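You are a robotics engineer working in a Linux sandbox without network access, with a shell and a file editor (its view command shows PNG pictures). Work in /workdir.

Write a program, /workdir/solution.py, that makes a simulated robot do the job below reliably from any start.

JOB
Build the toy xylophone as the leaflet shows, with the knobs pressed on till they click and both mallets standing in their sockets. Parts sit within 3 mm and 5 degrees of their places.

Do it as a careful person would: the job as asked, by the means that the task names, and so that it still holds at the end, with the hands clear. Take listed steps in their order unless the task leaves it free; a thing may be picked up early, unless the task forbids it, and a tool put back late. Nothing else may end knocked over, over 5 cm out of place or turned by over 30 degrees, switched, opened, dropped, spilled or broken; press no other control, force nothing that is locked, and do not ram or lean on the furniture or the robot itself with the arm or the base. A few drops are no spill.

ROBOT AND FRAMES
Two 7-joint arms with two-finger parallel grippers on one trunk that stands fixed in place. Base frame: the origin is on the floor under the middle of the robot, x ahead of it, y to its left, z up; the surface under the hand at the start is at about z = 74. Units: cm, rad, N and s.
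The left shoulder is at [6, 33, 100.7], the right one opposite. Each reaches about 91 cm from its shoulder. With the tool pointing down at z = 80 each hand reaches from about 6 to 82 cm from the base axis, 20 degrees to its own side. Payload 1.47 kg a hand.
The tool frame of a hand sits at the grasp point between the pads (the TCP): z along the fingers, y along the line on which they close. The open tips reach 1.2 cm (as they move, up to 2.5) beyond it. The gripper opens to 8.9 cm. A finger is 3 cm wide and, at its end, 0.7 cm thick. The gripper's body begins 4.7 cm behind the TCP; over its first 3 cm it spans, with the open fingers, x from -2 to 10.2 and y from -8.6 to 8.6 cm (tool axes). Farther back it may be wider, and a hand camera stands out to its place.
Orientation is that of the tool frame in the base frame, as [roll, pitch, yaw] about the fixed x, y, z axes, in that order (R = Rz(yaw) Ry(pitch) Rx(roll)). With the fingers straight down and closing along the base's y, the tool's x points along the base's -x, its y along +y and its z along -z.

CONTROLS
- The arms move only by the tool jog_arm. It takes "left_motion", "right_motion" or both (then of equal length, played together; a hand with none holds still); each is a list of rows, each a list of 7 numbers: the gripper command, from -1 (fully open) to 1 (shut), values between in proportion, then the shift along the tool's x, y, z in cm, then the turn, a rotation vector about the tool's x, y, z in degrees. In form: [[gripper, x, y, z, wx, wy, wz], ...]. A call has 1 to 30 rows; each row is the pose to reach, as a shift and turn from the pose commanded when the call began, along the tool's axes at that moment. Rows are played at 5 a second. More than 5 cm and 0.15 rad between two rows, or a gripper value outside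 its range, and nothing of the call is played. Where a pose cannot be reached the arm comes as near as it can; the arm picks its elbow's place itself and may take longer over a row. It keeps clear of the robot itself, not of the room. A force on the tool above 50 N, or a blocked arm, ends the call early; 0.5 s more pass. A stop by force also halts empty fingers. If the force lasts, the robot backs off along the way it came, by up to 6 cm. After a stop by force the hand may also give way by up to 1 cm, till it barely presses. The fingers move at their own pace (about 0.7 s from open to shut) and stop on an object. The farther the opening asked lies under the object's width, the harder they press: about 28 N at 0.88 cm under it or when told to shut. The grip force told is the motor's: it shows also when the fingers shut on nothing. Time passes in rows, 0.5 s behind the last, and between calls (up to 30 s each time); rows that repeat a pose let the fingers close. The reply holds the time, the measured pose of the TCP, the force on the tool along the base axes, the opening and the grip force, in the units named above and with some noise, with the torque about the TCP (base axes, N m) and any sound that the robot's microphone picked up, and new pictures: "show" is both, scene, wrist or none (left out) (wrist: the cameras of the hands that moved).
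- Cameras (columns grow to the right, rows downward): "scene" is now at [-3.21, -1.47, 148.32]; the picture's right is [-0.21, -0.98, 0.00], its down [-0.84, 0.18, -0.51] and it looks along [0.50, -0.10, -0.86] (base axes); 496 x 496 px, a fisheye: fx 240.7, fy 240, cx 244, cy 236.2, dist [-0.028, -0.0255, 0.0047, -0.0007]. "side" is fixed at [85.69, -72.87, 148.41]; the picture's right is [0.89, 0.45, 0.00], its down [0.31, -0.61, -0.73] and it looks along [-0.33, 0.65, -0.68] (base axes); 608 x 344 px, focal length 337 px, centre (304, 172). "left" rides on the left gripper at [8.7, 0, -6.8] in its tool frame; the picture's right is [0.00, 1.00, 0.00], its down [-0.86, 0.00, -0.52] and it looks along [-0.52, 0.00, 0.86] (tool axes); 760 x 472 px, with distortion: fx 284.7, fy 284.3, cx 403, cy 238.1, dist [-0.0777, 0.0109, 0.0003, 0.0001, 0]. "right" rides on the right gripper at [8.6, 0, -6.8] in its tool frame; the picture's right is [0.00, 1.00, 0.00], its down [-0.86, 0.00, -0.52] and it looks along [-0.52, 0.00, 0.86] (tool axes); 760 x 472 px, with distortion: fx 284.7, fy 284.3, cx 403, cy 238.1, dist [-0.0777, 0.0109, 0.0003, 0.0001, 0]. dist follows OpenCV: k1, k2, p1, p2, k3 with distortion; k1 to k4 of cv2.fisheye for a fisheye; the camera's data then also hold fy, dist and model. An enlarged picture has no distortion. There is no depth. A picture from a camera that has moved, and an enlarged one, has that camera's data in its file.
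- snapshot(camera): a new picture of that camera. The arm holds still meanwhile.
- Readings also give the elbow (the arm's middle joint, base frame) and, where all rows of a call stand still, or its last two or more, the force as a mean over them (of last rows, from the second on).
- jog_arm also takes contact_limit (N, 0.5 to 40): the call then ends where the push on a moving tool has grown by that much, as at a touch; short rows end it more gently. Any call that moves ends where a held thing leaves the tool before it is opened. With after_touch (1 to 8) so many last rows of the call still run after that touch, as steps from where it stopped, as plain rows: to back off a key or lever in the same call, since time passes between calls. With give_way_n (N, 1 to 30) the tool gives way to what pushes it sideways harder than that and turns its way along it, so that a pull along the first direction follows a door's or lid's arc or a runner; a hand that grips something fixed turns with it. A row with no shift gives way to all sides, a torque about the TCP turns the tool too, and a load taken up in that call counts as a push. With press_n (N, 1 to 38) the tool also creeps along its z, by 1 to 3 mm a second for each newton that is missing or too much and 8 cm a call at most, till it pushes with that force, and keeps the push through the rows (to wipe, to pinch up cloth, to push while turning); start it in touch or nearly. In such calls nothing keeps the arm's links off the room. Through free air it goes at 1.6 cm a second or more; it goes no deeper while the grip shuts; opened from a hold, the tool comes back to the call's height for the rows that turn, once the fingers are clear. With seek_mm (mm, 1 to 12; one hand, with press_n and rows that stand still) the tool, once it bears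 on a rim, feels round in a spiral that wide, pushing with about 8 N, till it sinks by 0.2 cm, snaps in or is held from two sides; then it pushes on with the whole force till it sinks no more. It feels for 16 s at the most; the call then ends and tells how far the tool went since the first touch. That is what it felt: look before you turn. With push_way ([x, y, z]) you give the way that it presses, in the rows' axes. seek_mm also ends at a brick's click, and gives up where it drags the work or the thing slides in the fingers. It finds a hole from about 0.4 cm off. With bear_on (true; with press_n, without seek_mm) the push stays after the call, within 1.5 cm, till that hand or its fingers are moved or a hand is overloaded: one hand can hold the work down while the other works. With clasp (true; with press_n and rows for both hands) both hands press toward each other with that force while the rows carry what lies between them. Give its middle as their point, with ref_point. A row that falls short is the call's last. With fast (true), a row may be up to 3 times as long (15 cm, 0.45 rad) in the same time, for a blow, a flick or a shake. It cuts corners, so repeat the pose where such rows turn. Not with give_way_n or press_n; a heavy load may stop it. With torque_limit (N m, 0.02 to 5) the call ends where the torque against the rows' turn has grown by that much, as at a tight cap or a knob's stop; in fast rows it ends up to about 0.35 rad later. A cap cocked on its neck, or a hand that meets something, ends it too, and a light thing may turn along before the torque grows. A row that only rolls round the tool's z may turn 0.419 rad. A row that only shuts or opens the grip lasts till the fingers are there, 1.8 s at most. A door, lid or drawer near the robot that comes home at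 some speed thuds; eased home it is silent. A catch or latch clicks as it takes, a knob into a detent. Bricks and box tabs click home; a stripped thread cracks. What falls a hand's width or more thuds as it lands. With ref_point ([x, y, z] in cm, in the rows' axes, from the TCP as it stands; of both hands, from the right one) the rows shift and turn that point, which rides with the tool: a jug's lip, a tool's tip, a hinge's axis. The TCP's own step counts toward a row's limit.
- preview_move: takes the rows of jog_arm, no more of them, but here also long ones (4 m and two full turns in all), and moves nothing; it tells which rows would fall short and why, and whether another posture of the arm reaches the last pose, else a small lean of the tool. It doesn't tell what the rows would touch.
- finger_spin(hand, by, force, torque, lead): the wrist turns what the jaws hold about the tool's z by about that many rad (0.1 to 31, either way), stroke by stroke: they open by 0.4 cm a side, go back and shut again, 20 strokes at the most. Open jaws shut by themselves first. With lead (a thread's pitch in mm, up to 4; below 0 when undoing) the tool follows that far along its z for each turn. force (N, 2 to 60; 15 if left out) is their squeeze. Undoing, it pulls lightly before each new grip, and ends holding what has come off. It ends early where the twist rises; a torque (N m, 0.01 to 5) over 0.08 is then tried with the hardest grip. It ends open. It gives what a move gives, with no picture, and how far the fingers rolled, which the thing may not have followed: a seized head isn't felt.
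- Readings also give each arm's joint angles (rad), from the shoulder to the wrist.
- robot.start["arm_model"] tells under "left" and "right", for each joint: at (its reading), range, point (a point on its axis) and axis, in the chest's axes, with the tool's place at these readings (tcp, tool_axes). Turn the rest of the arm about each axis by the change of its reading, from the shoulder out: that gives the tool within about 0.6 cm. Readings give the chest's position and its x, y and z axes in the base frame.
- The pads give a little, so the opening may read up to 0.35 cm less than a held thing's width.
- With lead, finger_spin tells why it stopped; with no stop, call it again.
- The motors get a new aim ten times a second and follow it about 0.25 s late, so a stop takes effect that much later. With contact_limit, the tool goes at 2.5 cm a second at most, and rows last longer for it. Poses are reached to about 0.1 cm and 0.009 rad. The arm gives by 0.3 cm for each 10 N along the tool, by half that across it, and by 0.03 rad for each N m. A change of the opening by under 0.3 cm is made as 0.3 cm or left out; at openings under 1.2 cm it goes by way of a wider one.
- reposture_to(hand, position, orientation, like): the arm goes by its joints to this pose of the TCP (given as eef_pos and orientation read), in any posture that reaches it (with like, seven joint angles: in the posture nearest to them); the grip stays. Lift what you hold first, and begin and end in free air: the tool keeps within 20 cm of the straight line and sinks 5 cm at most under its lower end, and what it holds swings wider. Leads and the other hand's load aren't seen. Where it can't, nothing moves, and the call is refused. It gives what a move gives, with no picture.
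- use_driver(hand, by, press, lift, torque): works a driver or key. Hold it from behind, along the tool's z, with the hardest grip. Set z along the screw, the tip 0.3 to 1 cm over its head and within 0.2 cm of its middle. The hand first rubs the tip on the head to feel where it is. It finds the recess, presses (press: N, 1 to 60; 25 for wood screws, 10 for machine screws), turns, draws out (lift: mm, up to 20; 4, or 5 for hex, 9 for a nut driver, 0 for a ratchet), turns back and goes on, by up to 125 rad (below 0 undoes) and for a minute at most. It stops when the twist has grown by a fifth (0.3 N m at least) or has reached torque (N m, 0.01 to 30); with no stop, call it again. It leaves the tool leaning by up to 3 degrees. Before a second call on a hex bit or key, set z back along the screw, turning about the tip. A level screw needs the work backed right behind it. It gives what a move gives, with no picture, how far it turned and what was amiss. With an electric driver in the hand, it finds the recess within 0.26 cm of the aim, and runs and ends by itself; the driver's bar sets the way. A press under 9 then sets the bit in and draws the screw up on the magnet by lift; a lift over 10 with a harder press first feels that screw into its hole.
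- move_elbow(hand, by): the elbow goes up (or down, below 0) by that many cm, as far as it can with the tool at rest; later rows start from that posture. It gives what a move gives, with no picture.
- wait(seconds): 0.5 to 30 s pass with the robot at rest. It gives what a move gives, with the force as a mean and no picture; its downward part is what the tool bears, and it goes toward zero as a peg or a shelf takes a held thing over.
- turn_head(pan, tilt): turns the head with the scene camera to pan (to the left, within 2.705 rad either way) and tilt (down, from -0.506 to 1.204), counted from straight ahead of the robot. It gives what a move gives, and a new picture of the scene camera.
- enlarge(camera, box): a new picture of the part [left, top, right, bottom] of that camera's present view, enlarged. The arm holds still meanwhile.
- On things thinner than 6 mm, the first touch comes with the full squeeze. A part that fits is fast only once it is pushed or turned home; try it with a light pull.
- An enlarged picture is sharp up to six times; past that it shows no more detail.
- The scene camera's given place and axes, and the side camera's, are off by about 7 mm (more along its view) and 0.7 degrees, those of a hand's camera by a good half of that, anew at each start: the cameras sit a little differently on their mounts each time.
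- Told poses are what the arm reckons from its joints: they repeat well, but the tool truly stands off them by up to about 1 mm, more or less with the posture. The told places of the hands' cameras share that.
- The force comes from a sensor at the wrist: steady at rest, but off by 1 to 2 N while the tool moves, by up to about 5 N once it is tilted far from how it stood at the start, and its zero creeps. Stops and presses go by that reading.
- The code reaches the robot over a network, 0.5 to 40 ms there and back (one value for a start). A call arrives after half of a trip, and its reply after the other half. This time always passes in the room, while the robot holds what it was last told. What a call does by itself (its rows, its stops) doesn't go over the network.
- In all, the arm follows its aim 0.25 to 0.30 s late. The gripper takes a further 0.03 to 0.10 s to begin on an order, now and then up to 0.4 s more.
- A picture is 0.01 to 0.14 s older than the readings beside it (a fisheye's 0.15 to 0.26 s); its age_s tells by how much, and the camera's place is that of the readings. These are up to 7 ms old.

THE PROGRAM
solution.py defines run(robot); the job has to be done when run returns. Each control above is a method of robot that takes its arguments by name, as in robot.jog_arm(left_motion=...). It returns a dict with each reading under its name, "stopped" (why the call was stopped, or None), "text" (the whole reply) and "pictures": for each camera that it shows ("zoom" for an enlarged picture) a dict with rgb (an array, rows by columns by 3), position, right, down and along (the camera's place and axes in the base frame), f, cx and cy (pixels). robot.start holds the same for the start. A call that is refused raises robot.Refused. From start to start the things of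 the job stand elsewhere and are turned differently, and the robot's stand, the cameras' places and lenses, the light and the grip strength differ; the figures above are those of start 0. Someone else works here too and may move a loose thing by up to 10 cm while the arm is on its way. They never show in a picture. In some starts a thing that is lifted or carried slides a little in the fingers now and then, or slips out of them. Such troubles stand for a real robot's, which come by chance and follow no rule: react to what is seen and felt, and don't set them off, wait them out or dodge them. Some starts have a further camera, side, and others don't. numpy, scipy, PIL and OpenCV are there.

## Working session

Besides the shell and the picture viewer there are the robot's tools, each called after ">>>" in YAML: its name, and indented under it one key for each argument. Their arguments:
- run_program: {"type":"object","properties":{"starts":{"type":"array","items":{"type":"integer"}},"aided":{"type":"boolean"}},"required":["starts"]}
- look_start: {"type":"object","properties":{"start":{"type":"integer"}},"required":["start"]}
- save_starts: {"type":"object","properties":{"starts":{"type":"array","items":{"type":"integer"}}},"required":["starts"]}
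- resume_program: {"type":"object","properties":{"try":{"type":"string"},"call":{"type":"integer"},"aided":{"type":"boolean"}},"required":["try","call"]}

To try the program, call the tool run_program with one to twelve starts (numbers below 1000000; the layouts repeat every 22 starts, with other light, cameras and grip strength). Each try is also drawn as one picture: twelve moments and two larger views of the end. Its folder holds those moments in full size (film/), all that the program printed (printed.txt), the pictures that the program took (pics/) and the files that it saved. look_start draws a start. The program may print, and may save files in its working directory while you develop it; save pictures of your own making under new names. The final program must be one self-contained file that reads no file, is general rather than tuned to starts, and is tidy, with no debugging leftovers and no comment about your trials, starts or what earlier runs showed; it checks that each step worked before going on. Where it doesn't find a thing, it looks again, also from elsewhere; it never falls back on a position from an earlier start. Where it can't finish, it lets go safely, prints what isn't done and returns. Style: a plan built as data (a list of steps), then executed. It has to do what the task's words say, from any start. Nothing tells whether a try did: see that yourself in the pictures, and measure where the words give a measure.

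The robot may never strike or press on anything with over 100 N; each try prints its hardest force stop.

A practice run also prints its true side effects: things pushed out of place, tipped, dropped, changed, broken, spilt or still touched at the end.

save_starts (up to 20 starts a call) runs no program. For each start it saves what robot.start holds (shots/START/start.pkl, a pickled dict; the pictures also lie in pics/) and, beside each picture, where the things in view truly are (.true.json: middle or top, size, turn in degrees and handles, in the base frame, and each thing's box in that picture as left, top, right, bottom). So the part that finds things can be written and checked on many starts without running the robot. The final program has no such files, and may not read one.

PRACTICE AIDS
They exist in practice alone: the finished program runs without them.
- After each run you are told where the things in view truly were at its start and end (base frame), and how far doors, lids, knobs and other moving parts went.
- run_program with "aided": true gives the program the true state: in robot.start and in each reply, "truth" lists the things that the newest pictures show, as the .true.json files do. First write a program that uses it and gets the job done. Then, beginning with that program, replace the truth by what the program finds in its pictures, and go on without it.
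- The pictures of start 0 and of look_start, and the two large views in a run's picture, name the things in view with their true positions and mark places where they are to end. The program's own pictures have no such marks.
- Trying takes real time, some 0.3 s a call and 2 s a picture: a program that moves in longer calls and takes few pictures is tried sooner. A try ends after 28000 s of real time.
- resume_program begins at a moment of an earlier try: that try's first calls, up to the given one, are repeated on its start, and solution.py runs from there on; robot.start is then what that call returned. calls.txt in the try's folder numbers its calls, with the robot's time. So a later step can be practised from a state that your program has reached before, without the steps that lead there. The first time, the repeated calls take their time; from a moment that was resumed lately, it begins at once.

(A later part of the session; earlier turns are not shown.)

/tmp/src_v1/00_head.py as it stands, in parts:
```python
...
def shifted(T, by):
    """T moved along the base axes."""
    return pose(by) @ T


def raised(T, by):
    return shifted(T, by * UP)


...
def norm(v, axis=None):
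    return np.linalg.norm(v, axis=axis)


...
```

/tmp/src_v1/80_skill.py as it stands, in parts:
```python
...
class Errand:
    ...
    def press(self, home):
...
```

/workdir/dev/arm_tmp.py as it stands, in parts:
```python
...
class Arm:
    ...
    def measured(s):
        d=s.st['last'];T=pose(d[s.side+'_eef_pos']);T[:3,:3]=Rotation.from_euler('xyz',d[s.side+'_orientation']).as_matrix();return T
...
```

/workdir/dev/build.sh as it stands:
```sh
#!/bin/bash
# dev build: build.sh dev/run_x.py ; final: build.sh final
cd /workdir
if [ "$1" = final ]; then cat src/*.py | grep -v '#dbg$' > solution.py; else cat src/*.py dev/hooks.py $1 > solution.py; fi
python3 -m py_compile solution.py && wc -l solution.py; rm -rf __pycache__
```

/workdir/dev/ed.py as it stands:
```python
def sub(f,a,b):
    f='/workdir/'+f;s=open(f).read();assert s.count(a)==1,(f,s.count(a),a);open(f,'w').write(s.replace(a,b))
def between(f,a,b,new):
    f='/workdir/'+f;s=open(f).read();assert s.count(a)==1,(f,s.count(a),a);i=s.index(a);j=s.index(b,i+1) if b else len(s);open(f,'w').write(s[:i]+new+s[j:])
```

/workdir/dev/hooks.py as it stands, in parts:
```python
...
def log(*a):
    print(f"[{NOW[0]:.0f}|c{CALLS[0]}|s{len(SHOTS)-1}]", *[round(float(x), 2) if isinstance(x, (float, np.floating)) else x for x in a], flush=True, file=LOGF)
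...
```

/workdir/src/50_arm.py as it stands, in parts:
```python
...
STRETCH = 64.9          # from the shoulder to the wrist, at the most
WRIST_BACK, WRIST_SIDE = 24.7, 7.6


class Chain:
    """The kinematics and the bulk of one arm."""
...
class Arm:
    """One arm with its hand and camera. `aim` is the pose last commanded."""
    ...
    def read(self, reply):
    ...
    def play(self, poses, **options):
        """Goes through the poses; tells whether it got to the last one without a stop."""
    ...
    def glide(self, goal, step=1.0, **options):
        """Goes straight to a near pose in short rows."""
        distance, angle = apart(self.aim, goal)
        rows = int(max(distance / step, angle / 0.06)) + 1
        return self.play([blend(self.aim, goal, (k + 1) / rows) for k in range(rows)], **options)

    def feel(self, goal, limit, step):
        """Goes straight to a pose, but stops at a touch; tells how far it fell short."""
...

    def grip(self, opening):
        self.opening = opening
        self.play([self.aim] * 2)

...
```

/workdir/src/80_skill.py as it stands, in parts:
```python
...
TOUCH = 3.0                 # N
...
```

```bash
cd /workdir && awk -F'[][|]' '$2+0>=1150 && $2+0<=1900' runs/014_start25/log.txt | cut -c1-220 | head -150
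```

```text
[1152|c449|s166] MOVE orange bar r c6 p20 o-0 46,-28 >57,19
[1157|c452|s167]  at pick 0.88 [ 0.16 -0.24  0.01  0.   -0.   -0.16] [0.02 0.01]
[1162|c455|s167]  gap 2.42 [ 0.6 -0.1  0. ]
[1165|c457|s168]  held 0.87 [-0.11 -0.09  0.1   0.   -0.17  0.02] true [-0.17  0.05  0.04] t0
[1170|c459|s169]   base 0.86 [ 0.17 -0.03 -0.  ]
[1170|c459|s169]  held 0.83 [-0.1  -0.1   0.09  0.01 -0.08 -0.06] true [-0.15  0.07  0.11] t0
[1170|c459|s169]    misfit 0.18 height 4.45
[1172|c461|s170]   base 0.88 [-0.01 -0.06  0.  ]
[1172|c461|s170]  held 0.88 [-0.09 -0.1   0.07  0.02  0.26 -0.14] true [-0.2   0.1   0.06] t0
[1172|c461|s170]    misfit 0.03 height 2.27
[1176|c463|s170]  lower 0.0 [-0.4 -0.1  0.2]
[1179|c466|s171]   base 0.82 [ 0.02  0.07 -0.  ]
[1179|c466|s171]  seated 0.92 0.05 0.03
[1185|c468|s171] MOVE yellow bar l c6 p20 o-0 74,56 >57,16
[1192|c471|s172]  at pick 0.93 [-0.01 -0.07 -0.02 -0.   -0.04 -0.16] [0.02 0.01]
[1196|c474|s172]  gap 2.42 [ 0.5 -0.1 -0.1]
[1199|c476|s173]  held 0.89 [-0.15  0.03 -0.08  0.01 -0.3   0.17] true [-0.15  0.18 -0.09] t0
[1204|c478|s174]   base 0.82 [-0.19  0.01 -0.05]
[1204|c478|s174]  held 0.91 [-0.15  0.03 -0.08 -0.01 -0.23  0.11] true [-0.    0.04 -0.11] t0
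[1204|c478|s174]    misfit 0.24 height 4.66
[1206|c480|s175]   base 0.84 [-0.01 -0.   -0.02]
[1206|c480|s175]  held 0.9 [-0.14  0.03 -0.1  -0.01 -0.08  0.09] true [-0.01  0.02 -0.1 ] t0
[1206|c480|s175]    misfit 0.07 height 2.2
[1209|c482|s175]  lower 0.0 [-0.1  0.1  0.2]
[1213|c485|s176]   base 0.79 [ 0.02  0.05 -0.04]
[1213|c485|s176]  seated 0.95 0.09 0.03
[1218|c487|s176] MOVE green bar l c9 p30 o-4 84,37 >57,13
[1224|c490|s177]  at pick 0.88 [-0.   -0.03 -0.01 -0.    0.   -0.11] [0.01 0.01]
[1229|c493|s177]  gap 2.42 [ 0.5  0.2 -0.1]
[1232|c495|s178]  held 0.9 [-0.02  0.03 -0.1  -0.02 -0.09 -0.57] true [-0.02  0.05 -0.09] t0
[1236|c497|s179]   base 0.83 [ 0.02  0.05 -0.04]
[1236|c497|s179]  held 0.95 [-0.02  0.03 -0.09 -0.02 -0.07 -0.54] true [ 0.07 -0.03 -0.08] t0
[1236|c497|s179]    misfit 0.04 height 4.63
[1239|c499|s180]   base 0.85 [-0.03 -0.01 -0.07]
[1239|c499|s180]  held 0.92 [-0.02  0.03 -0.1  -0.02 -0.14 -0.54] true [ 0.06 -0.06 -0.  ] t0
[1239|c499|s180]    misfit 0.06 height 2.27
[1242|c501|s180]  lower 0.0 [ 0.  -0.1  0.3]
[1245|c504|s181]   base 0.77 [ 0.02 -0.   -0.05]
[1245|c504|s181]  seated 0.79 0.08 0.01
[1253|c506|s181] MOVE teal bar r c6 p0 o-0 37,-35 >58,11
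[1258|c509|s182]  at pick 0.86 [-0.16 -0.19 -0.02 -0.   -0.06  0.01] [0.02 0.01]
[1263|c512|s182]  gap 2.42 [1.  0.1 0.2]
[1266|c514|s183]  held 0.82 [-0.02 -0.09  0.11 -0.    0.04 -0.3 ] true [-0.16  0.01  0.02] t0
[1271|c516|s184]   base 0.8 [ 0.24 -0.1   0.  ]
[1271|c516|s184]  held 0.86 [-0.03 -0.1   0.09  0.01  0.11 -0.33] true [-0.2   0.01  0.1 ] t0
[1271|c516|s184]    misfit 0.18 height 4.48
[1273|c518|s185]   base 0.78 [-0.01 -0.02  0.03]
[1273|c518|s185]  held 0.89 [-0.03 -0.1   0.09 -0.    0.16 -0.35] true [-0.1   0.02  0.08] t0
[1273|c518|s185]    misfit 0.09 height 2.28
[1276|c520|s185]  lower 0.0 [-0.2 -0.1  0.1]
[1280|c523|s186]   base 0.78 [0.   0.02 0.03]
[1280|c523|s186]  seated 0.93 0.13 0.1
[1285|c524|s186] MOVE blue bar r c6 p0 o-0 40,-9 >58,8
[1291|c527|s187]  at pick 0.89 [ 0.16 -0.09 -0.02  0.03 -0.06 -0.26] [0.02 0.01]
[1296|c530|s187]  gap 2.42 [ 0.5  0.2 -0.1]
[1299|c532|s188]  held 0.81 [ 0.02 -0.1   0.12  0.02  0.1  -0.1 ] true [-0.05  0.14  0.07] t0
[1303|c534|s189]   base 0.82 [0.04 0.02 0.06]
[1303|c534|s189]  held 0.83 [ 0.01 -0.1   0.11  0.02  0.22 -0.18] true [-0.09  0.06  0.04] t0
[1303|c534|s189]    misfit 0.07 height 4.42
[1306|c536|s190]   base 0.75 [-0.03 -0.03  0.04]
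[1306|c536|s190]  held 0.86 [ 0.01 -0.1   0.11  0.02  0.24 -0.23] true [-0.13  0.05  0.09] t0
[1306|c536|s190]    misfit 0.04 height 2.29
[1309|c538|s190]  lower 0.0 [ 0.   0.2 -0.1]
[1312|c541|s191]   base 0.79 [0.03 0.04 0.05]
[1312|c541|s191]  seated 0.92 0.12 0.06
[1318|c543|s191] MOVE purple bar l c6 p0 o-0 53,41 >58,5
[1323|c546|s192]  at pick 0.84 [-0.07 -0.04 -0.01 -0.01 -0.04  0.03] [0.03 0.01]
[1329|c549|s192]  gap 2.42 [ 0.5  0.  -0.3]
[1331|c551|s193]  held 0.86 [-0.1   0.03 -0.02  0.01  0.02  0.02] true [-0.05  0.06 -0.01] t0
[1336|c553|s194]   base 0.83 [-0.28  0.05 -0.02]
[1336|c553|s194]  held 0.84 [-0.11  0.03 -0.03  0.01  0.1  -0.01] true [-0.    0.08 -0.03] t0
[1336|c553|s194]    misfit 0.31 height 4.62
[1338|c555|s195]   base 0.82 [-0.01 -0.01  0.  ]
[1338|c555|s195]  held 0.82 [-0.1   0.03  0.    0.02 -0.17  0.06] true [ 0.    0.1  -0.03] t0
[1338|c555|s195]    misfit 0.09 height 2.23
[1341|c557|s195]  lower 0.0 [-0.1  0.3  0. ]
[1344|c560|s196]   base 0.8 [0.   0.02 0.01]
[1344|c560|s196]  seated 0.94 0.06 0.06
[1350|c562|s196] MOVE pink bar r c6 p0 o-0 75,-39 >59,2
[1356|c565|s197]  at pick 0.85 [ 0.03 -0.17 -0.01 -0.02 -0.02 -0.32] [0.02 0.02]
[1361|c568|s197]  gap 2.42 [0.5 0.1 0.3]
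[1364|c570|s198]  held 0.79 [-0.08 -0.1   0.04  0.01  0.13 -0.32] true [-0.16 -0.    0.08] t0
[1370|c572|s199]   base 0.82 [ 0.3  -0.07  0.07]
[1370|c572|s199]  held 0.76 [-0.08 -0.1   0.04  0.    0.09 -0.36] true [-0.15  0.03  0.02] t0
[1370|c572|s199]    misfit 0.19 height 4.48
[1373|c574|s200]   base 0.8 [ 0.   -0.02  0.09]
[1373|c574|s200]  held 0.78 [-0.07 -0.1   0.05  0.01  0.09 -0.35] true [-0.21  0.1   0.03] t0
[1373|c574|s200]    misfit 0.06 height 2.27
[1376|c576|s200]  lower 0.0 [-0.1 -0.3  0.1]
[1379|c579|s201]   base 0.78 [0.01 0.03 0.09]
[1379|c579|s201]  seated 0.9 0.09 0.08
[1384|c581|s201] MOVE keeper strip l c2 p0 o4 73,24 >61,12
[1391|c584|s202]  at pick 0.98 [ 0.08  0.01 -0.01 -0.01  0.    0.02] [0.01 0.01]
[1396|c587|s202]  gap 1.4 [ 0.2 -0.1 -0.4]
[1399|c589|s203]  held 0.87 [ 0.02  0.03 -0.04  0.   -0.06  0.08] true [-0.07 -0.   -0.08] t0
[1402|c591|s204]   base 0.85 [-0.24  0.01  0.04]
[1402|c591|s204]  held 0.93 [ 0.02  0.03 -0.02  0.    0.02  0.05] true [-0.06  0.06 -0.  ] t0
[1402|c591|s204]    misfit 0.42 height 5.04
[1405|c593|s205]   base 0.82 [-0.01  0.02  0.03]
[1405|c593|s205]  held 0.94 [ 0.02  0.03 -0.05 -0.    0.1   0.04] true [ 0.03  0.05 -0.05] t0
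[1405|c593|s205]    misfit 0.09 height 2.68
[1409|c595|s205]  lower 0.0 [-0.4  0.   0.2]
[1412|c598|s206]   base 0.83 [ 0.04 -0.02  0.04]
[1412|c598|s206]  seated 0.98 0.03 0.1
[1417|c599|s206] MOVE keeper strip r c7 p30 o3 75,-5 >54,11
[1425|c602|s207]  at pick 0.98 [ 0.26 -0.08 -0.    0.    0.   -0.14] [0.01 0.03]
[1430|c605|s207]  gap 1.4 [0.9 0.4 0.2]
[1433|c607|s208]  held 0.93 [ 0.03 -0.09  0.02 -0.   -0.11 -0.43] true [0.2  0.16 0.06] t0
[1433|c607|s208] DROP keeper strip 9 12 [53.49 14.16 89.57]
[1439|c611|s208] TROUBLE dropped on purpose
[1486|c634|s218] stock ['keeper strip'] base 0.84 []
[1486|c634|s218]  leads 0.96@[61. 12. 79.] 0.86@[54. 12. 80.] 0.86@[54. 12. 80.] 0.45@[103.  55.  76.] 0.11@[ 93. -67.  75.] 0.09@[ 77. -56.  75.] 0.08@[ 50. -40.  75.] 0.06@[16. 63. 75.]
[1528|c644|s222]   base 0.72 [-0.03  0.02  0.02]
[1528|c644|s222]  study [60.91 12.28 79.18] merit 0.91 [60.86 12.25 79.04] tilt 0.01 yaw -87.59 tidy False true [60.9, 12.3, 79.0] t0 y-87.0
[1528|c644|s222] MOVE keeper strip l c1 p0 o-0 61,12 LAY >70,12
[1553|c647|s223]  at pick 0.98 [ 0.06  0.01 -0.    0.01  0.    0.02] [0.01 0.15]
[1558|c650|s223]  gap 1.4 [-0.6  0.3 -0.1]
[1571|c656|s223] MOVE keeper strip l c2 p0 o4 70,12 >54,12
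[1578|c659|s224]  at pick 0.98 [ 0.11  0.01 -0.01  0.01  0.    0.12] [0.01 0.01]
[1583|c662|s224]  gap 1.4 [-0.3  0.5 -0.2]
[1585|c664|s225]  held 0.86 [ 0.06  0.03 -0.03 -0.   -0.31  0.09] true [ 0.01  0.01 -0.1 ] t0
[1589|c666|s226]   base 0.59 [ 0.07  0.02 -0.01]
[1589|c666|s226]  held 0.89 [ 0.07  0.03 -0.04 -0.   -0.3   0.05] true [ 0.11  0.06 -0.02] t0
[1589|c666|s226]    misfit 0.03 height 5.06
[1591|c668|s227]   base 0.58 [-0.01 -0.01  0.01]
[1591|c668|s227]  held 0.92 [ 0.07  0.03 -0.06 -0.   -0.21  0.03] true [ 0.11  0.05 -0.04] t0
[1591|c668|s227]    misfit 0.02 height 2.66
[1595|c670|s227]  lower 0.8 [0.1 0.1 0.5]
[1597|c671|s227]  lower 0.8 [0.2 0.  0.7]
[1599|c673|s228]   base 0.58 [ 0.01 -0.    0.02]
[1599|c673|s228]  held 0.91 [ 0.07  0.03 -0.05 -0.   -0.27 -0.01] true [ 0.12  0.04 -0.11] t0
[1599|c673|s228]    misfit 0.05 height 2.71
[1601|c675|s229]   base 0.58 [0.   0.   0.02]
[1601|c675|s229]  held 0.91 [ 0.07  0.03 -0.05 -0.   -0.28 -0.01] true [ 0.12  0.04 -0.11] t0
[1601|c675|s229]    misfit 0.04 height 2.72
[1605|c677|s229]  lower 0.83 [0.  0.1 0.5]
[1606|c678|s229]  lower 0.83 [ 0.1 -0.1  0.4]
[1609|c680|s230]   base 0.59 [-0.01  0.   -0.  ]
[1609|c680|s230]  held 0.89 [ 0.07  0.03 -0.05 -0.   -0.26  0.01] true [ 0.07  0.1  -0.07] t0
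[1609|c680|s230]    misfit 0.05 height 2.7
[1611|c682|s231]   base 0.59 [ 0.   -0.01  0.01]
[1611|c682|s231]  held 0.9 [ 0.07  0.03 -0.05 -0.   -0.23  0.  ] true [ 0.06  0.08 -0.08] t0
[1611|c682|s231]    misfit 0.03 height 2.69
[1615|c685|s231]  lower 1.59 [-0.4  0.5  0.2]
[1617|c687|s232]   base 0.59 [-0.01 -0.    0.01]
[1617|c687|s232]  held 0.89 [ 0.07  0.03 -0.05 -0.   -0.27 -0.01] true [ 0.05  0.03 -0.05] t0
[1617|c687|s232]    misfit 0.14 height 2.77
[1619|c689|s233]   base 0.59 [ 0.01  0.01 -0.01]
[1619|c689|s233]  held 0.89 [ 0.07  0.03 -0.05 -0.   -0.32 -0.  ] true [ 0.06  0.05 -0.11] t0
[1619|c689|s233]    misfit 0.03 height 2.64
```

```bash
cd /workdir && for s in 23 29 38 22 24; do echo == $s; grep -E " tap | press |heard|MOVE knob" runs/014_start$s/log.txt | cut -c1-200 | tail -32; done
```

```text
== 23
[913|c456|s132]   ! left  ['heard: thud'] [ 0.3  0.8 -0.2]
[989|c492|s146] MOVE knob l c3 p15 o-1 r-180 61,29 LAY >64,30
[1095|c537|s161] MOVE knob l c3 p90 o-2 r-63 64,30 LAY >60,30
[1198|c582|s176] MOVE knob l c2 p0 o0 60,30 >52,11
[1216|c592|s178]   ! left  ['heard: thud'] [0.5 1.3 0.1]
[1293|c628|s192] MOVE knob l c3 p90 o-2 r-63 62,24 LAY >65,18
[1396|c672|s207] MOVE knob l c2 p10 o-0 65,18 >52,11
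[1455|c713|s218]  tap 0.18 0.18
[1457|c714|s218]  press 10 0.17 [-1.2  2.1  1.1] 0.0
[1460|c715|s218]  press 20 0.17 [-0.8  1.8  2.6] 0.0
[1464|c716|s218]  press 30 0.17 [-0.8  1.8  2.6] 0.0
[1470|c717|s218]   ! left  ['heard: snap'] [-2.7  3.4  5.4]
[1470|c717|s218]  press 40 0.06 [-2.7  3.4  5.4] 0.0
[1474|c719|s218] MOVE knob l c3 p0 o0 62,42 >53,-15
[1510|c740|s223]  tap 0.16 0.16
[1512|c741|s223]  press 10 0.16 [-0.8  2.   0.6] 0.0
[1516|c742|s223]  press 20 0.16 [-1.   2.4  1.9] 0.0
[1522|c743|s223]  press 30 0.15 [-1.3  2.1  3.2] 0.0
[1528|c744|s223]   ! left  ['heard: snap'] [-1.5  2.2  3.3]
[1528|c744|s223]  press 40 0.05 [-1.5  2.2  3.3] 0.0
[1535|c747|s223] MOVE knob l c5 p20 o-0 84,28 >58,-15
[1553|c757|s225]   ! left  ['heard: thud'] [-0.5  1.1 -0.6]
[1634|c792|s239] MOVE knob l c5 p90 o-2 r-63 s0.35 74,15 LAY >35,-18
[1762|c837|s253] MOVE knob r c2 p0 o0 34,-18 >58,-15
[1901|c907|s276] MOVE knob r c3 p10 o-0 35,-18 >58,-15
[1946|c934|s283]  tap 0.16 0.16
[1948|c935|s283]  press 10 0.15 [-0.8 -0.5  1.6] 0.0
[1952|c936|s283]  press 20 0.15 [-1.  -0.4  3.3] 0.0
[1957|c937|s283]  press 30 0.16 [-1.8 -0.8  5. ] 0.0
[1963|c938|s283]   ! right  ['heard: snap'] [-2.7 -0.9  4.4]
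[1963|c938|s283]  press 40 0.07 [-2.7 -0.9  4.4] 0.0
[2103|c1009|s305]  tap -0.04 -0.04
== 29
[760|c369|s110] MOVE knob r c2 p0 o0 45,19 >53,9
[798|c390|s115]  tap 0.24 0.24
[800|c391|s115]  press 10 0.24 [-0.6 -0.3  1.7] 0.0
[804|c392|s115]  press 20 0.25 [0.4 0.4 2. ] 0.0
[809|c393|s115]  press 30 0.25 [0. 0. 3.] 0.0
[816|c394|s115]  press 40 0.23 [-1.1 -0.2  4.6] 0.0
[823|c397|s115] MOVE knob l c2 p0 o0 67,23 >62,7
[856|c418|s120]  tap 0.25 0.25
[858|c419|s120]  press 10 0.25 [-0.3  0.7  1.3] 0.0
[862|c420|s120]  press 20 0.24 [-1.3  1.   2.8] 0.0
[867|c421|s120]  press 30 0.23 [-1.4  0.8  4. ] 0.0
[874|c422|s120]  press 40 0.19 [-7.2  5.1 38.4] 0.0
[881|c425|s120] MOVE knob l c3 p0 o0 54,27 >50,-16
[916|c446|s125]  tap 0.24 0.24
[919|c447|s125]  press 10 0.23 [-0.3  0.9  1.7] 0.0
[923|c448|s125]  press 20 0.25 [-0.3  0.1  2. ] 0.0
[928|c449|s125]  press 30 0.24 [-0.4  0.7  3.8] 0.0
[935|c450|s125]   ! left  ['heard: snap', 'stops so far: 2'] [-2.7  2.9  4.8]
[935|c450|s125]  press 40 0.12 [-2.7  2.9  4.8] 0.0
[941|c453|s125] MOVE knob l c4 p20 o-0 81,21 >55,-17
[977|c474|s130]  tap 0.26 0.26
[980|c475|s130]  press 10 0.26 [-0.4  1.   1.3] 0.0
[984|c476|s130]  press 20 0.25 [-1.   2.3  3.2] 0.0
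[990|c477|s130]  press 30 0.25 [-0.3  0.7  2.8] 0.0
[996|c478|s130]  press 40 0.16 [-8.7 10.3 36.4] 0.0
[998|c479|s130]   ! left  ['heard: snap', 'stops so far: 2'] [-0.2  0.3 -0.1]
[1040|c502|s136]  tap 0.05 0.05
[1065|c516|s138]   ! right  ['heard: thud', 'stops so far: 2'] [ 0.5  0.9 -0.3]
[1289|c621|s175]  tap 0.05 0.05
== 38
[518|c242|s77]   ! right  ['heard: thud'] [ 0.2 -0.8  0. ]
[836|c410|s124] MOVE knob l c2 p0 o0 70,38 >64,12
[871|c431|s129]  tap 0.22 0.22
[873|c432|s129]  press 10 0.21 [-0.3  0.6  1.1] 0.0
[877|c433|s129]  press 20 0.21 [-0.6  0.5  2.5] 0.0
[882|c434|s129]  press 30 0.24 [-3.3  1.5  5.2] 0.0
[889|c435|s129]  press 40 0.25 [-8.7  4.8 41.6] 0.0
[896|c438|s129] MOVE knob l c3 p10 o-0 78,32 >55,12
[1007|c489|s146]  tap 0.2 0.2
[1009|c490|s146]  press 10 0.2 [-0.3  0.1  1.1] 0.0
[1013|c491|s146]  press 20 0.19 [-1.2  0.4  2.5] 0.0
[1017|c492|s146]  press 30 0.18 [-0.6  0.2  3. ] 0.0
[1023|c493|s146]  press 40 0.19 [-4.3  1.3  6. ] 0.0
[1028|c495|s146] MOVE knob l c4 p20 o-0 84,29 >54,-13
[1064|c516|s151]  tap 0.23 0.23
[1066|c517|s151]  press 10 0.23 [-0.8  0.2  1.6] 0.0
[1070|c518|s151]  press 20 0.22 [ 0.2 -0.2  2.2] 0.0
[1075|c519|s151]  press 30 0.21 [-0.2  0.5  3.8] 0.0
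[1082|c520|s151]   ! left  ['heard: snap'] [-0.8  1.1  3.2]
[1082|c520|s151]  press 40 0.08 [-0.8  1.1  3.2] 0.0
[1088|c523|s151] MOVE knob l c7 p30 o-0 89,37 >59,-14
[1127|c544|s156]  tap 0.19 0.19
[1130|c545|s156]  press 10 0.19 [-0.6  0.6  1. ] 0.0
[1134|c546|s156]  press 20 0.19 [-0.6  0.9  2.7] 0.0
[1140|c547|s156]  press 30 0.19 [-0.7  0.1  3. ] 0.0
[1147|c548|s156]  press 40 0.1 [-9.6  9.3 35.9] 0.0
[1226|c593|s168]  tap 0.02 0.02
== 22
[184|c84|s27]   ! left  ['heard: thud'] [-0.1  0.2 -0.2]
== 24
[222|c87|s32]  tap -0.03 -0.03
[618|c308|s88] MOVE knob r c2 p10 o-0 70,-0 >61,-15
[652|c329|s93]  tap 0.24 0.24
[654|c330|s93]  press 10 0.24 [-0.5 -0.8  1.1] 0.0
[658|c331|s93]  press 20 0.22 [ 0.2 -0.5  2.2] 0.0
[662|c332|s93]  press 30 0.26 [-1.6 -1.2  4. ] 0.0
[669|c333|s93]  press 40 0.24 [-0.2 -0.9  4.1] 0.0
[675|c336|s93] MOVE knob l c3 p0 o0 71,43 >61,11
[709|c357|s98]  tap 0.21 0.21
[711|c358|s98]  press 10 0.21 [-0.5  0.5  1.6] 0.0
[715|c359|s98]   ! left  ['heard: snap'] [-1.1  0.7  1.5]
[715|c359|s98]  press 20 0.08 [-1.1  0.7  1.5] 0.0
[721|c362|s98] MOVE knob l c3 p10 o-0 78,43 >52,10
[738|c372|s100]   ! left  ['heard: thud'] [-0.2  0.6 -0.5]
[811|c407|s114] MOVE knob l c3 p90 o-2 r-63 58,30 LAY >60,24
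[916|c455|s129] MOVE knob l c2 p0 o0 59,24 >52,11
[950|c476|s134]  tap 0.2 0.2
[952|c477|s134]  press 10 0.2 [-0.6  0.6  1.2] 0.0
[955|c478|s134]  press 20 0.2 [-0.8  1.1  3.2] 0.0
[960|c479|s134]  press 30 0.19 [-2.   0.8  4.5] 0.0
[965|c480|s134]   ! left  ['heard: snap'] [-1.4  0.8  3.5]
[965|c480|s134]  press 40 0.11 [-1.4  0.8  3.5] 0.0
[970|c483|s134] MOVE knob l c4 p10 o-0 80,32 >56,-15
[1013|c510|s141]  tap 0.21 0.21
[1016|c511|s141]  press 10 0.21 [-0.4  0.5  0.3] 0.0
[1020|c512|s141]  press 20 0.19 [-0.2  0.4  1.9] 0.0
[1025|c513|s141]  press 30 0.19 [-0.2  0.4  2.8] 0.0
[1031|c514|s141]  press 40 0.12 [-12.1  13.   37. ] 0.0
```

```bash
cd /workdir && for s in 0 1 2 7 16 17 19 21 10; do echo == $s; grep -iE -B0 -A0 "press|heard|knob" runs/013_start$s/log.txt | cut -c1-170 | tail -14; done
```

```text
== 0
--
[767|c397|s113]  press 10 0.83 [-0.4 -0.7 -0.3] 1.81
[771|c398|s113]   ! left  ['heard: snap'] [-2.9 -1.4 -1.3]
[771|c398|s113]  press 20 -0.12 [-2.9 -1.4 -1.3] 1.81
[774|c399|s113]  press 30 -0.51 [-9.9  9.5 21.4] 1.76
[775|c400|s113]  press 40 -0.51 [-10.1   9.8  21.7] 1.76
--
[784|c405|s114] MOVE knob l c4 p10 o-0 75,34 >36,-10
--
[812|c420|s118]  press 10 0.15 [-1.1 -1.   0.9] 1.81
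[815|c421|s118]   ! left  ['heard: snap'] [-2.3 -0.6  1.4]
[815|c421|s118]  press 20 -0.04 [-2.3 -0.6  1.4] 1.81
[819|c422|s118]  press 30 -0.26 [-7.4  8.  22.5] 1.76
[820|c423|s118]  press 40 -0.28 [-7.4  7.7 22.5] 1.76
== 1
[788|c418|s121] MOVE knob l c3 p0 o0 66,43 >53,-14
--
[816|c433|s125]  press 10 0.52 [0.3 0.7 1.3] 1.76
[820|c434|s125]  press 20 -0.11 [0.2 0.6 1.2] 1.76
[824|c435|s125]  press 30 -0.13 [-7.7  8.  20.5] 1.76
[824|c436|s125]  press 40 -0.13 [-7.8  7.7 20.6] 1.76
--
[834|c441|s126] MOVE knob l c5 p20 o-0 84,28 >48,-15
--
[861|c456|s130]  press 10 0.12 [ 0.1 -0.3  2. ] 1.76
[865|c457|s130]   ! left  ['heard: snap'] [ 0.2 -0.4  1.1]
[865|c457|s130]  press 20 -0.03 [ 0.2 -0.4  1.1] 1.76
[869|c458|s130]  press 30 -0.08 [-7.5  7.2 23.3] 1.72
[869|c459|s130]  press 40 -0.13 [-7.4  7.1 23.2] 1.72
== 2
== 7
== 16
== 17
== 19
[1186|c635|s196]  press 20 -0.1 [-1.  -1.6  0.7] 1.82
[1189|c636|s196]  press 30 -0.16 [-1.  -1.9  0.6] 1.82
[1193|c637|s196]  press 40 -0.2 [-10.   -5.6  29.8] 1.82
--
[1197|c640|s197] TROUBLE the knob does not sit right
--
[1244|c663|s207] MOVE knob l c3 p10 o-0 41,-19 >33,-15
--
[1273|c678|s211]  press 10 0.83 [-0.3  0.5  0.6] 1.82
[1279|c679|s211]  press 20 -0.3 [-0.2  0.   0.9] 1.82
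[1282|c680|s211]  press 30 -0.44 [-6.5  7.7 19.8] 1.82
[1283|c681|s211]  press 40 -0.49 [-6.5  6.4 18.8] 1.82
--
[1286|c684|s212] TROUBLE the knob does not sit right
== 21
== 10
[1171|c595|s180] TROUBLE the knob does not go into its seat
[1227|c623|s190] stock ['knob'] []
[1227|c623|s190] MOVE knob l c4 p10 o-0 75,50 >36,5
--
[1248|c632|s192]   ! left stopped in row 12 (left hand): the held thing left the tool; the commanded pose is now the measured one ['heard: thud'] [-0.5 -0.3 -0.4]
--
[1294|c656|s202] stock ['knob'] [('knob', array([51.1, 23.8]))]
[1294|c656|s202] MOVE knob l c3 p0 o0 51,24 >36,5
--
[1303|c659|s203] TROUBLE the knob is not where it was
[1350|c682|s213] stock ['knob'] []
[1350|c682|s213] MOVE knob l c3 p0 o0 51,24 >36,5
--
[1359|c685|s214] TROUBLE the knob is not where it was
```

```bash
cd /workdir && sed -n 325,334p runs/014_start24/calls.txt | cut -c1-200; sed -n 428,434p runs/014_start38/calls.txt | cut -c1-200
cat > /tmp/e1.py <<'EOF'
exec(open('/workdir/dev/ed.py').read())
sub('src/50_arm.py','''    def grip(self, opening):
''','''    def press(self, unloaded):
        """Pushes down ever harder till it hears a click, and yields sideways to push straight."""
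        clicks = self.clicks
        for _ in range(20):
            push = self.force - unloaded
            log(" press", push, self.measured[:3, 3], self.aim[:3, 3])  #dbg
            if self.clicks > clicks or norm(self.force) > HARDEST:
                break
            down = GIVE[2] * np.clip(HARDEST + 1 - norm(self.force), 2, 6)
            if not self.play([shifted(self.aim, (*(GIVE * push)[:2], -down))] * 2):
                break

    def grip(self, opening):
''')
sub('src/50_arm.py','''WRIST_BACK, WRIST_SIDE = 24.7, 7.6
''','''WRIST_BACK, WRIST_SIDE = 24.7, 7.6
GIVE = np.array([0.025, 0.025, 0.058])      # cm for each N on a tool that points down
HARDEST = 47.0          # N
''')
EOF
python3 /tmp/e1.py
cat > dev/run_press.py <<'EOF'
def run(robot):
    arms=[Arm(robot,s) for s in ("left","right")]
    arm=min(arms,key=lambda a:a.measured[2,3]); arm.opening=0.0
    top=arm.aim
    arm.glide(raised(top,1.5)); arm.play([arm.aim]*3); f0=arm.force
    log("tap",arm.feel(raised(top,-0.5),TOUCH,0.1), arm.measured[:3,3])
    arm.press(f0)
    arm.glide(raised(top,1.5)); log("clicks",arm.clicks)
    log("tap",arm.feel(raised(top,-0.5),TOUCH,0.1), arm.measured[:3,3])
    arm.glide(raised(top,3))
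    print(open("log.txt").read())
EOF
dev/build.sh dev/run_press.py
```

```text
325 645.0 s jog_arm
326 646.1 s jog_arm
327 647.1 s jog_arm
328 648.2 s jog_arm
329 651.8 s jog_arm
330 654.1 s jog_arm
331 657.6 s jog_arm
332 662.5 s jog_arm
333 669.1 s jog_arm
334 670.2 s jog_arm
428 865.0 s jog_arm
429 865.9 s jog_arm
430 867.0 s jog_arm
431 871.0 s jog_arm
432 873.4 s jog_arm
433 877.1 s jog_arm
434 882.2 s jog_arm
1992 solution.py
```

>>> resume_program:
  try: "014_start24"
  call: 329

```text
start 24: the program ran to its end; ended at 672 s after 13 calls; force stops 0; side effects: none; picture: runs/015_start24/film.png
truly, at the start (base frame, cm): xylophone base middle [57.7, -4.0, 77.2], turned -86.0 degrees; brown rail middle [53.5, 37.3, 75.5], turned 15.0 degrees; brown rail middle [68.9, -20.0, 75.5], turned -92.0 degrees; red bar middle [47.5, 23.1, 74.5], turned -84.0 degrees; orange bar middle [60.9, -32.9, 74.5], turned 0.0 degrees; yellow bar middle [50.6, 29.3, 74.5], turned 97.0 degrees; green bar middle [54.5, 16.6, 74.5], turned -85.0 degrees; teal bar middle [42.2, -42.6, 74.5], turned 64.0 degrees; blue bar middle [40.5, -16.8, 74.5], turned -121.0 degrees; purple bar middle [64.7, 22.2, 74.5], turned 1.0 degrees; pink bar middle [89.7, -42.6, 74.5], turned 99.0 degrees; white keeper strip middle [73.9, 11.6, 74.5], turned -89.0 degrees; white keeper strip middle [74.0, -19.7, 74.5], turned -87.0 degrees; mallet middle [69.4, -39.1, 82.0], turned 94.0 degrees; mallet middle [75.0, -38.6, 82.0], turned 94.0 degrees; black knob middle [71.5, 42.4, 74.8], turned -63.0 degrees
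truly, at the end (base frame, cm): xylophone base middle [57.7, -4.0, 77.2], turned -86.0 degrees; brown rail middle [54.2, -2.6, 77.1], turned -82.0 degrees; brown rail middle [61.1, -2.1, 77.1], turned -90.0 degrees; red bar middle [57.0, 7.5, 77.4], turned -86.0 degrees; orange bar middle [57.1, 4.7, 77.4], turned -86.0 degrees; yellow bar middle [57.3, 1.8, 77.4], turned 94.0 degrees; green bar middle [57.5, -1.0, 77.4], turned -86.0 degrees; teal bar middle [57.8, -3.7, 77.4], turned 94.0 degrees; blue bar middle [58.0, -6.5, 77.4], turned -86.0 degrees; purple bar middle [58.2, -9.4, 77.4], turned 94.0 degrees; pink bar middle [58.4, -12.1, 77.4], turned 94.0 degrees; white keeper strip middle [54.2, -2.5, 79.0], turned 98.0 degrees; white keeper strip middle [61.1, -2.1, 79.0], turned 90.0 degrees; mallet middle [69.4, -39.1, 82.0], turned 94.0 degrees; mallet middle [75.0, -38.6, 82.0], turned 94.0 degrees; black knob middle [71.5, 42.4, 74.8], turned -63.0 degrees
[658|c5|s-1] tap 0.49 [ 61.11 -14.87  83.84]
[658|c5|s-1]  press [ 0.1 -0.2  0.1] [ 61.11 -14.87  83.84] [ 61.14 -14.84  83.84]
[659|c6|s-1]  press [-1.2 -0.6  4.3] [ 61.16 -14.85  83.82] [ 61.14 -14.85  83.49]
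[660|c7|s-1]  press [-3.4 -1.7 10.7] [ 61.19 -14.83  83.8 ] [ 61.11 -14.86  83.14]
[661|c8|s-1]  press [-3.7 -1.  14.6] [ 61.2  -14.84  83.79] [ 61.03 -14.9   82.8 ]
[662|c9|s-1]  press [-3.6 -1.1 18.4] [ 61.21 -14.82  83.78] [ 60.93 -14.93  82.45]
[663|c10|s-1]  press [-4.5 -2.  23.5] [ 61.23 -14.81  83.72] [ 60.84 -14.96  82.1 ]
[664|c11|s-1]  press [-6.  -1.6 28.4] [ 61.23 -14.81  83.71] [ 60.73 -15.01  81.75]
[664|c12|s-1]   ! right  ['heard: snap'] [-5.1 -2.4 31. ]
[664|c12|s-1]  press [-5.4 -2.  31.3] [ 61.16 -14.83  83.69] [ 60.58 -15.05  81.4 ]
[666|c13|s-1] clicks 1
[670|c14|s-1] tap 0.37 [ 61.15 -14.86  83.72]
```

```bash
cd /workdir; awk -F'[][|]' '$2+0>=1031' runs/014_start24/log.txt | cut -c1-230 | head -60
```

```text
[1031|c514|s141]  press 40 0.12 [-12.1  13.   37. ] 0.0
[1038|c517|s141] MOVE mallet r c1 p0 o-0 69,-39 >61,-18
[1044|c520|s142]  at pick 0.94 [ 0.33 -0.32 -0.    0.01  0.05  0.26] [0.23 0.16]
[1049|c523|s142]  gap 2.17 [ 0.  -0.2  0.6]
[1052|c525|s143]  held 0.95 [-0.01 -0.07 -0.11  0.27  0.45 -0.05] true [-0.   -0.   -0.02] t0
[1052|c525|s143] DROP mallet 10 11 [ 60.82 -18.38  96.39]
[1058|c529|s143] TROUBLE dropped on purpose
[1103|c553|s153] stock [] base 0.9 [('mallet', array([51.4,  6.5]))]
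[1103|c553|s153]  leads 0.85@[ 65. -26.  75.] 0.37@[ 75. -39.  82.] 0.17@[52.  7. 82.] 0.14@[ 60. -19.  83.] 0.09@[ 81. -19.  82.] 0.09@[ 82. -18.  82.] 0.05@[82. -5. 82.] 0.03@[ 53. -64.  82.]
[1130|c563|s157]   base 0.8 [ 0.19 -0.45  0.17]
[1130|c563|s157]  study [ 64.5  -25.75  75.44] merit 0.81 [ 64.53 -25.89  75.51] tilt 93.78 yaw 122.2 tidy False true [64.6, -25.9, 75.5] t94 y-136.0
[1130|c563|s157] MOVE mallet r c2 p60 o-2 r-180 61,-20 LAY >40,-19
[1140|c566|s158]  at pick 0.96 [-0.02  0.08 -0.    0.6   0.39 -0.06] [0.03 0.04]
[1146|c569|s158]  gap 2.17 [ 0.  -0.9  2.2]
[1208|c598|s168] stock ['mallet'] base 0.9 []
[1208|c598|s168]  leads 0.96@[ 40. -12.  75.] 0.18@[ 80. -12.  77.] 0.09@[ 81. -19.  82.] 0.05@[82. -5. 82.] 0.04@[ 61. -18.  83.] 0.03@[ 57. -18.  83.] 0.03@[ 53. -64.  82.] 0.00@[102. -17.  82.]
[1229|c604|s171]   care 0.2
[1233|c606|s172]   care 0.6
[1238|c608|s172]  study [ 39.92 -11.62  74.76] merit 0.94 [ 39.95 -11.77  74.75] tilt 86.53 yaw 89.94 tidy False true [40.0, -11.8, 74.7] t87 y-12.0
[1238|c608|s172] MOVE mallet l c4 p-45 o2 40,-19 >57,-18
[1248|c611|s173]  at pick 0.96 [ 0.08 -0.03 -0.01 -1.05 -0.01  0.37] [0.02 0.03]
[1252|c614|s173]  gap 2.17 [-0.3  0.3 -0.2]
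[1255|c616|s174]  held 0.96 [-0.05  0.08 -0.07 -0.17  0.64 -0.05] true [-0.02  0.09 -0.12] t87
[1266|c619|s175]   base 0.72 [-0.12 -0.34  0.  ]
[1266|c619|s175]  held 0.88 [-0.06  0.09 -0.06 -0.25  0.54 -0.02] true [ 0.02 -0.04 -0.03] t1
[1266|c619|s175]    misfit 0.43 height 5.68
[1268|c621|s176]   base 0.64 [-0.45 -0.18 -0.04]
[1268|c621|s176]  held 0.87 [-0.05  0.09 -0.05 -0.24 -0.44 -0.01] true [-0.05 -0.06 -0.05] t1
[1268|c621|s176]    misfit 0.4 height 3.37
[1270|c623|s177]   base 0.65 [-0.09 -0.03 -0.04]
[1270|c623|s177]  held 0.87 [-0.05  0.09 -0.05 -0.23 -0.07 -0.02] true [ 0.04 -0.11 -0.06] t1
[1270|c623|s177]    misfit 0.09 height 3.27
[1274|c625|s177]  lower 0.0 [0.  0.3 0.3]
[1278|c628|s178]   base 0.73 [ 0.    0.04 -0.03]
[1278|c628|s178]  seated 0.96 0.58 0.03
[1279|c629|s178] TROUBLE the left arm finds no clear way
[1326|c653|s188] stock [] base 0.88 [('mallet', array([ 57. , -20.6])), ('mallet', array([ 55.7, -17.9]))]
[1326|c653|s188]  leads 0.67@[ 75. -39.  83.] 0.57@[ 57. -19.  83.] 0.57@[ 57. -19.  83.] 0.56@[ 56. -19.  83.] 0.55@[ 56. -19.  83.] 0.21@[ 78. -27.  83.] 0.13@[ 80. -22.  82.] 0.10@[ 81. -18.  82.]
[1356|c663|s192]  study [ 74.8  -38.59  82.75] merit 0.39 [ 74.9  -38.64  81.84] tilt 0.74 yaw -13.03 tidy False true [76.3, -38.6, 82.0] t1 y107.0
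[1376|c673|s196]   base 0.55 [ 0.05 -0.23  0.13]
[1376|c673|s196]  study [ 56.66 -18.79  83.19] merit 0.29 [ 56.61 -18.98  82.89] tilt 3.64 yaw -110.49 tidy False true [57.0, -19.9, 83.1] t3 y80.0
[1376|c673|s196] TROUBLE no mallet was found within reach
[1420|c695|s206] stock [] base 0.8 [('base', array([ 55.2, -15.9])), ('mallet holder', array([ 73.3, -38.7])), ('mallet', array([ 52. , -32.9])), ('mallet', array([ 76.2, -38.4]))]
[1420|c695|s206]  leads 0.69@[ 52. -31.  83.] 0.69@[ 52. -31.  83.] 0.69@[ 52. -31.  83.] 0.68@[ 76. -39.  82.] 0.24@[ 74. -20.  89.] 0.20@[ 80. -19.  81.] 0.18@[76. -4. 84.] 0.16@[ 78. -14.  81.]
[1420|c695|s206]   care 0.6
[1449|c705|s210]   base 0.51 [ 0.04 -0.29  0.08]
[1449|c705|s210]  study [ 52.3  -31.34  83.16] merit 0.36 [ 52.38 -31.43  83.02] tilt 0.02 yaw -87.73 tidy False true [53.3, -33.0, 83.1] t2 y76.0
[1470|c715|s214]  study [ 76.32 -38.66  81.57] merit 0.39 [ 77.26 -41.65  82.06] tilt 6.21 yaw 60.1 tidy False true [77.6, -41.0, 82.0] t0 y77.0
[1470|c715|s214] TROUBLE no mallet was found within reach
[1514|c737|s224] stock [] base 0.88 [('base', array([ 55.5, -18. ])), ('mallet holder', array([ 74.8, -40. ])), ('mallet', array([ 77.3, -40.9])), ('mallet', array([ 53. , -33.5]))]
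[1514|c737|s224]  leads 0.74@[ 77. -41.  82.] 0.73@[ 78. -41.  82.] 0.72@[ 53. -33.  83.] 0.71@[ 53. -33.  83.] 0.71@[ 53. -33.  83.] 0.11@[ 82. -19.  82.] 0.08@[ 81. -19.  81.] 0.05@[81. -5. 82.]
[1543|c747|s228]  study [ 77.43 -40.94  81.99] merit 0.41 [ 77.51 -41.02  81.99] tilt 0.01 yaw 153.36 tidy True true [80.3, -43.5, 82.0] t0 y71.0
[1543|c747|s228]   care 0.6
[1562|c757|s232]   base 0.5 [-0.19  0.07  0.08]
[1562|c757|s232]  study [ 53.33 -32.74  83.25] merit 0.36 [ 53.31 -33.32  83.06] tilt 0.01 yaw -85.38 tidy False true [52.7, -38.0, 83.1] t3 y75.0
[1562|c757|s232] TROUBLE no mallet was found within reach
[1606|c779|s242] stock [] base 0.56 [('base', array([ 54.5, -22.5])), ('mallet holder', array([ 77.7, -42. ])), ('mallet', array([ 80.2, -43.4])), ('mallet', array([ 51.8, -39.3]))]
[1606|c779|s242]  leads 0.79@[ 80. -43.  82.] 0.67@[ 53. -38.  83.] 0.66@[ 53. -38.  83.] 0.66@[ 52. -38.  83.] 0.36@[ 80. -13.  76.] 0.14@[ 81. -48.  82.] 0.13@[ 80. -26.  83.] 0.10@[ 81. -19.  82.]
[1638|c789|s246]  study [ 80.17 -43.48  82.  ] merit 0.37 [ 80.25 -43.52  81.99] tilt 0.01 yaw 76.93 tidy True true [81.4, -45.6, 82.0] t0 y63.0
[1638|c789|s246]   care 0.6
```

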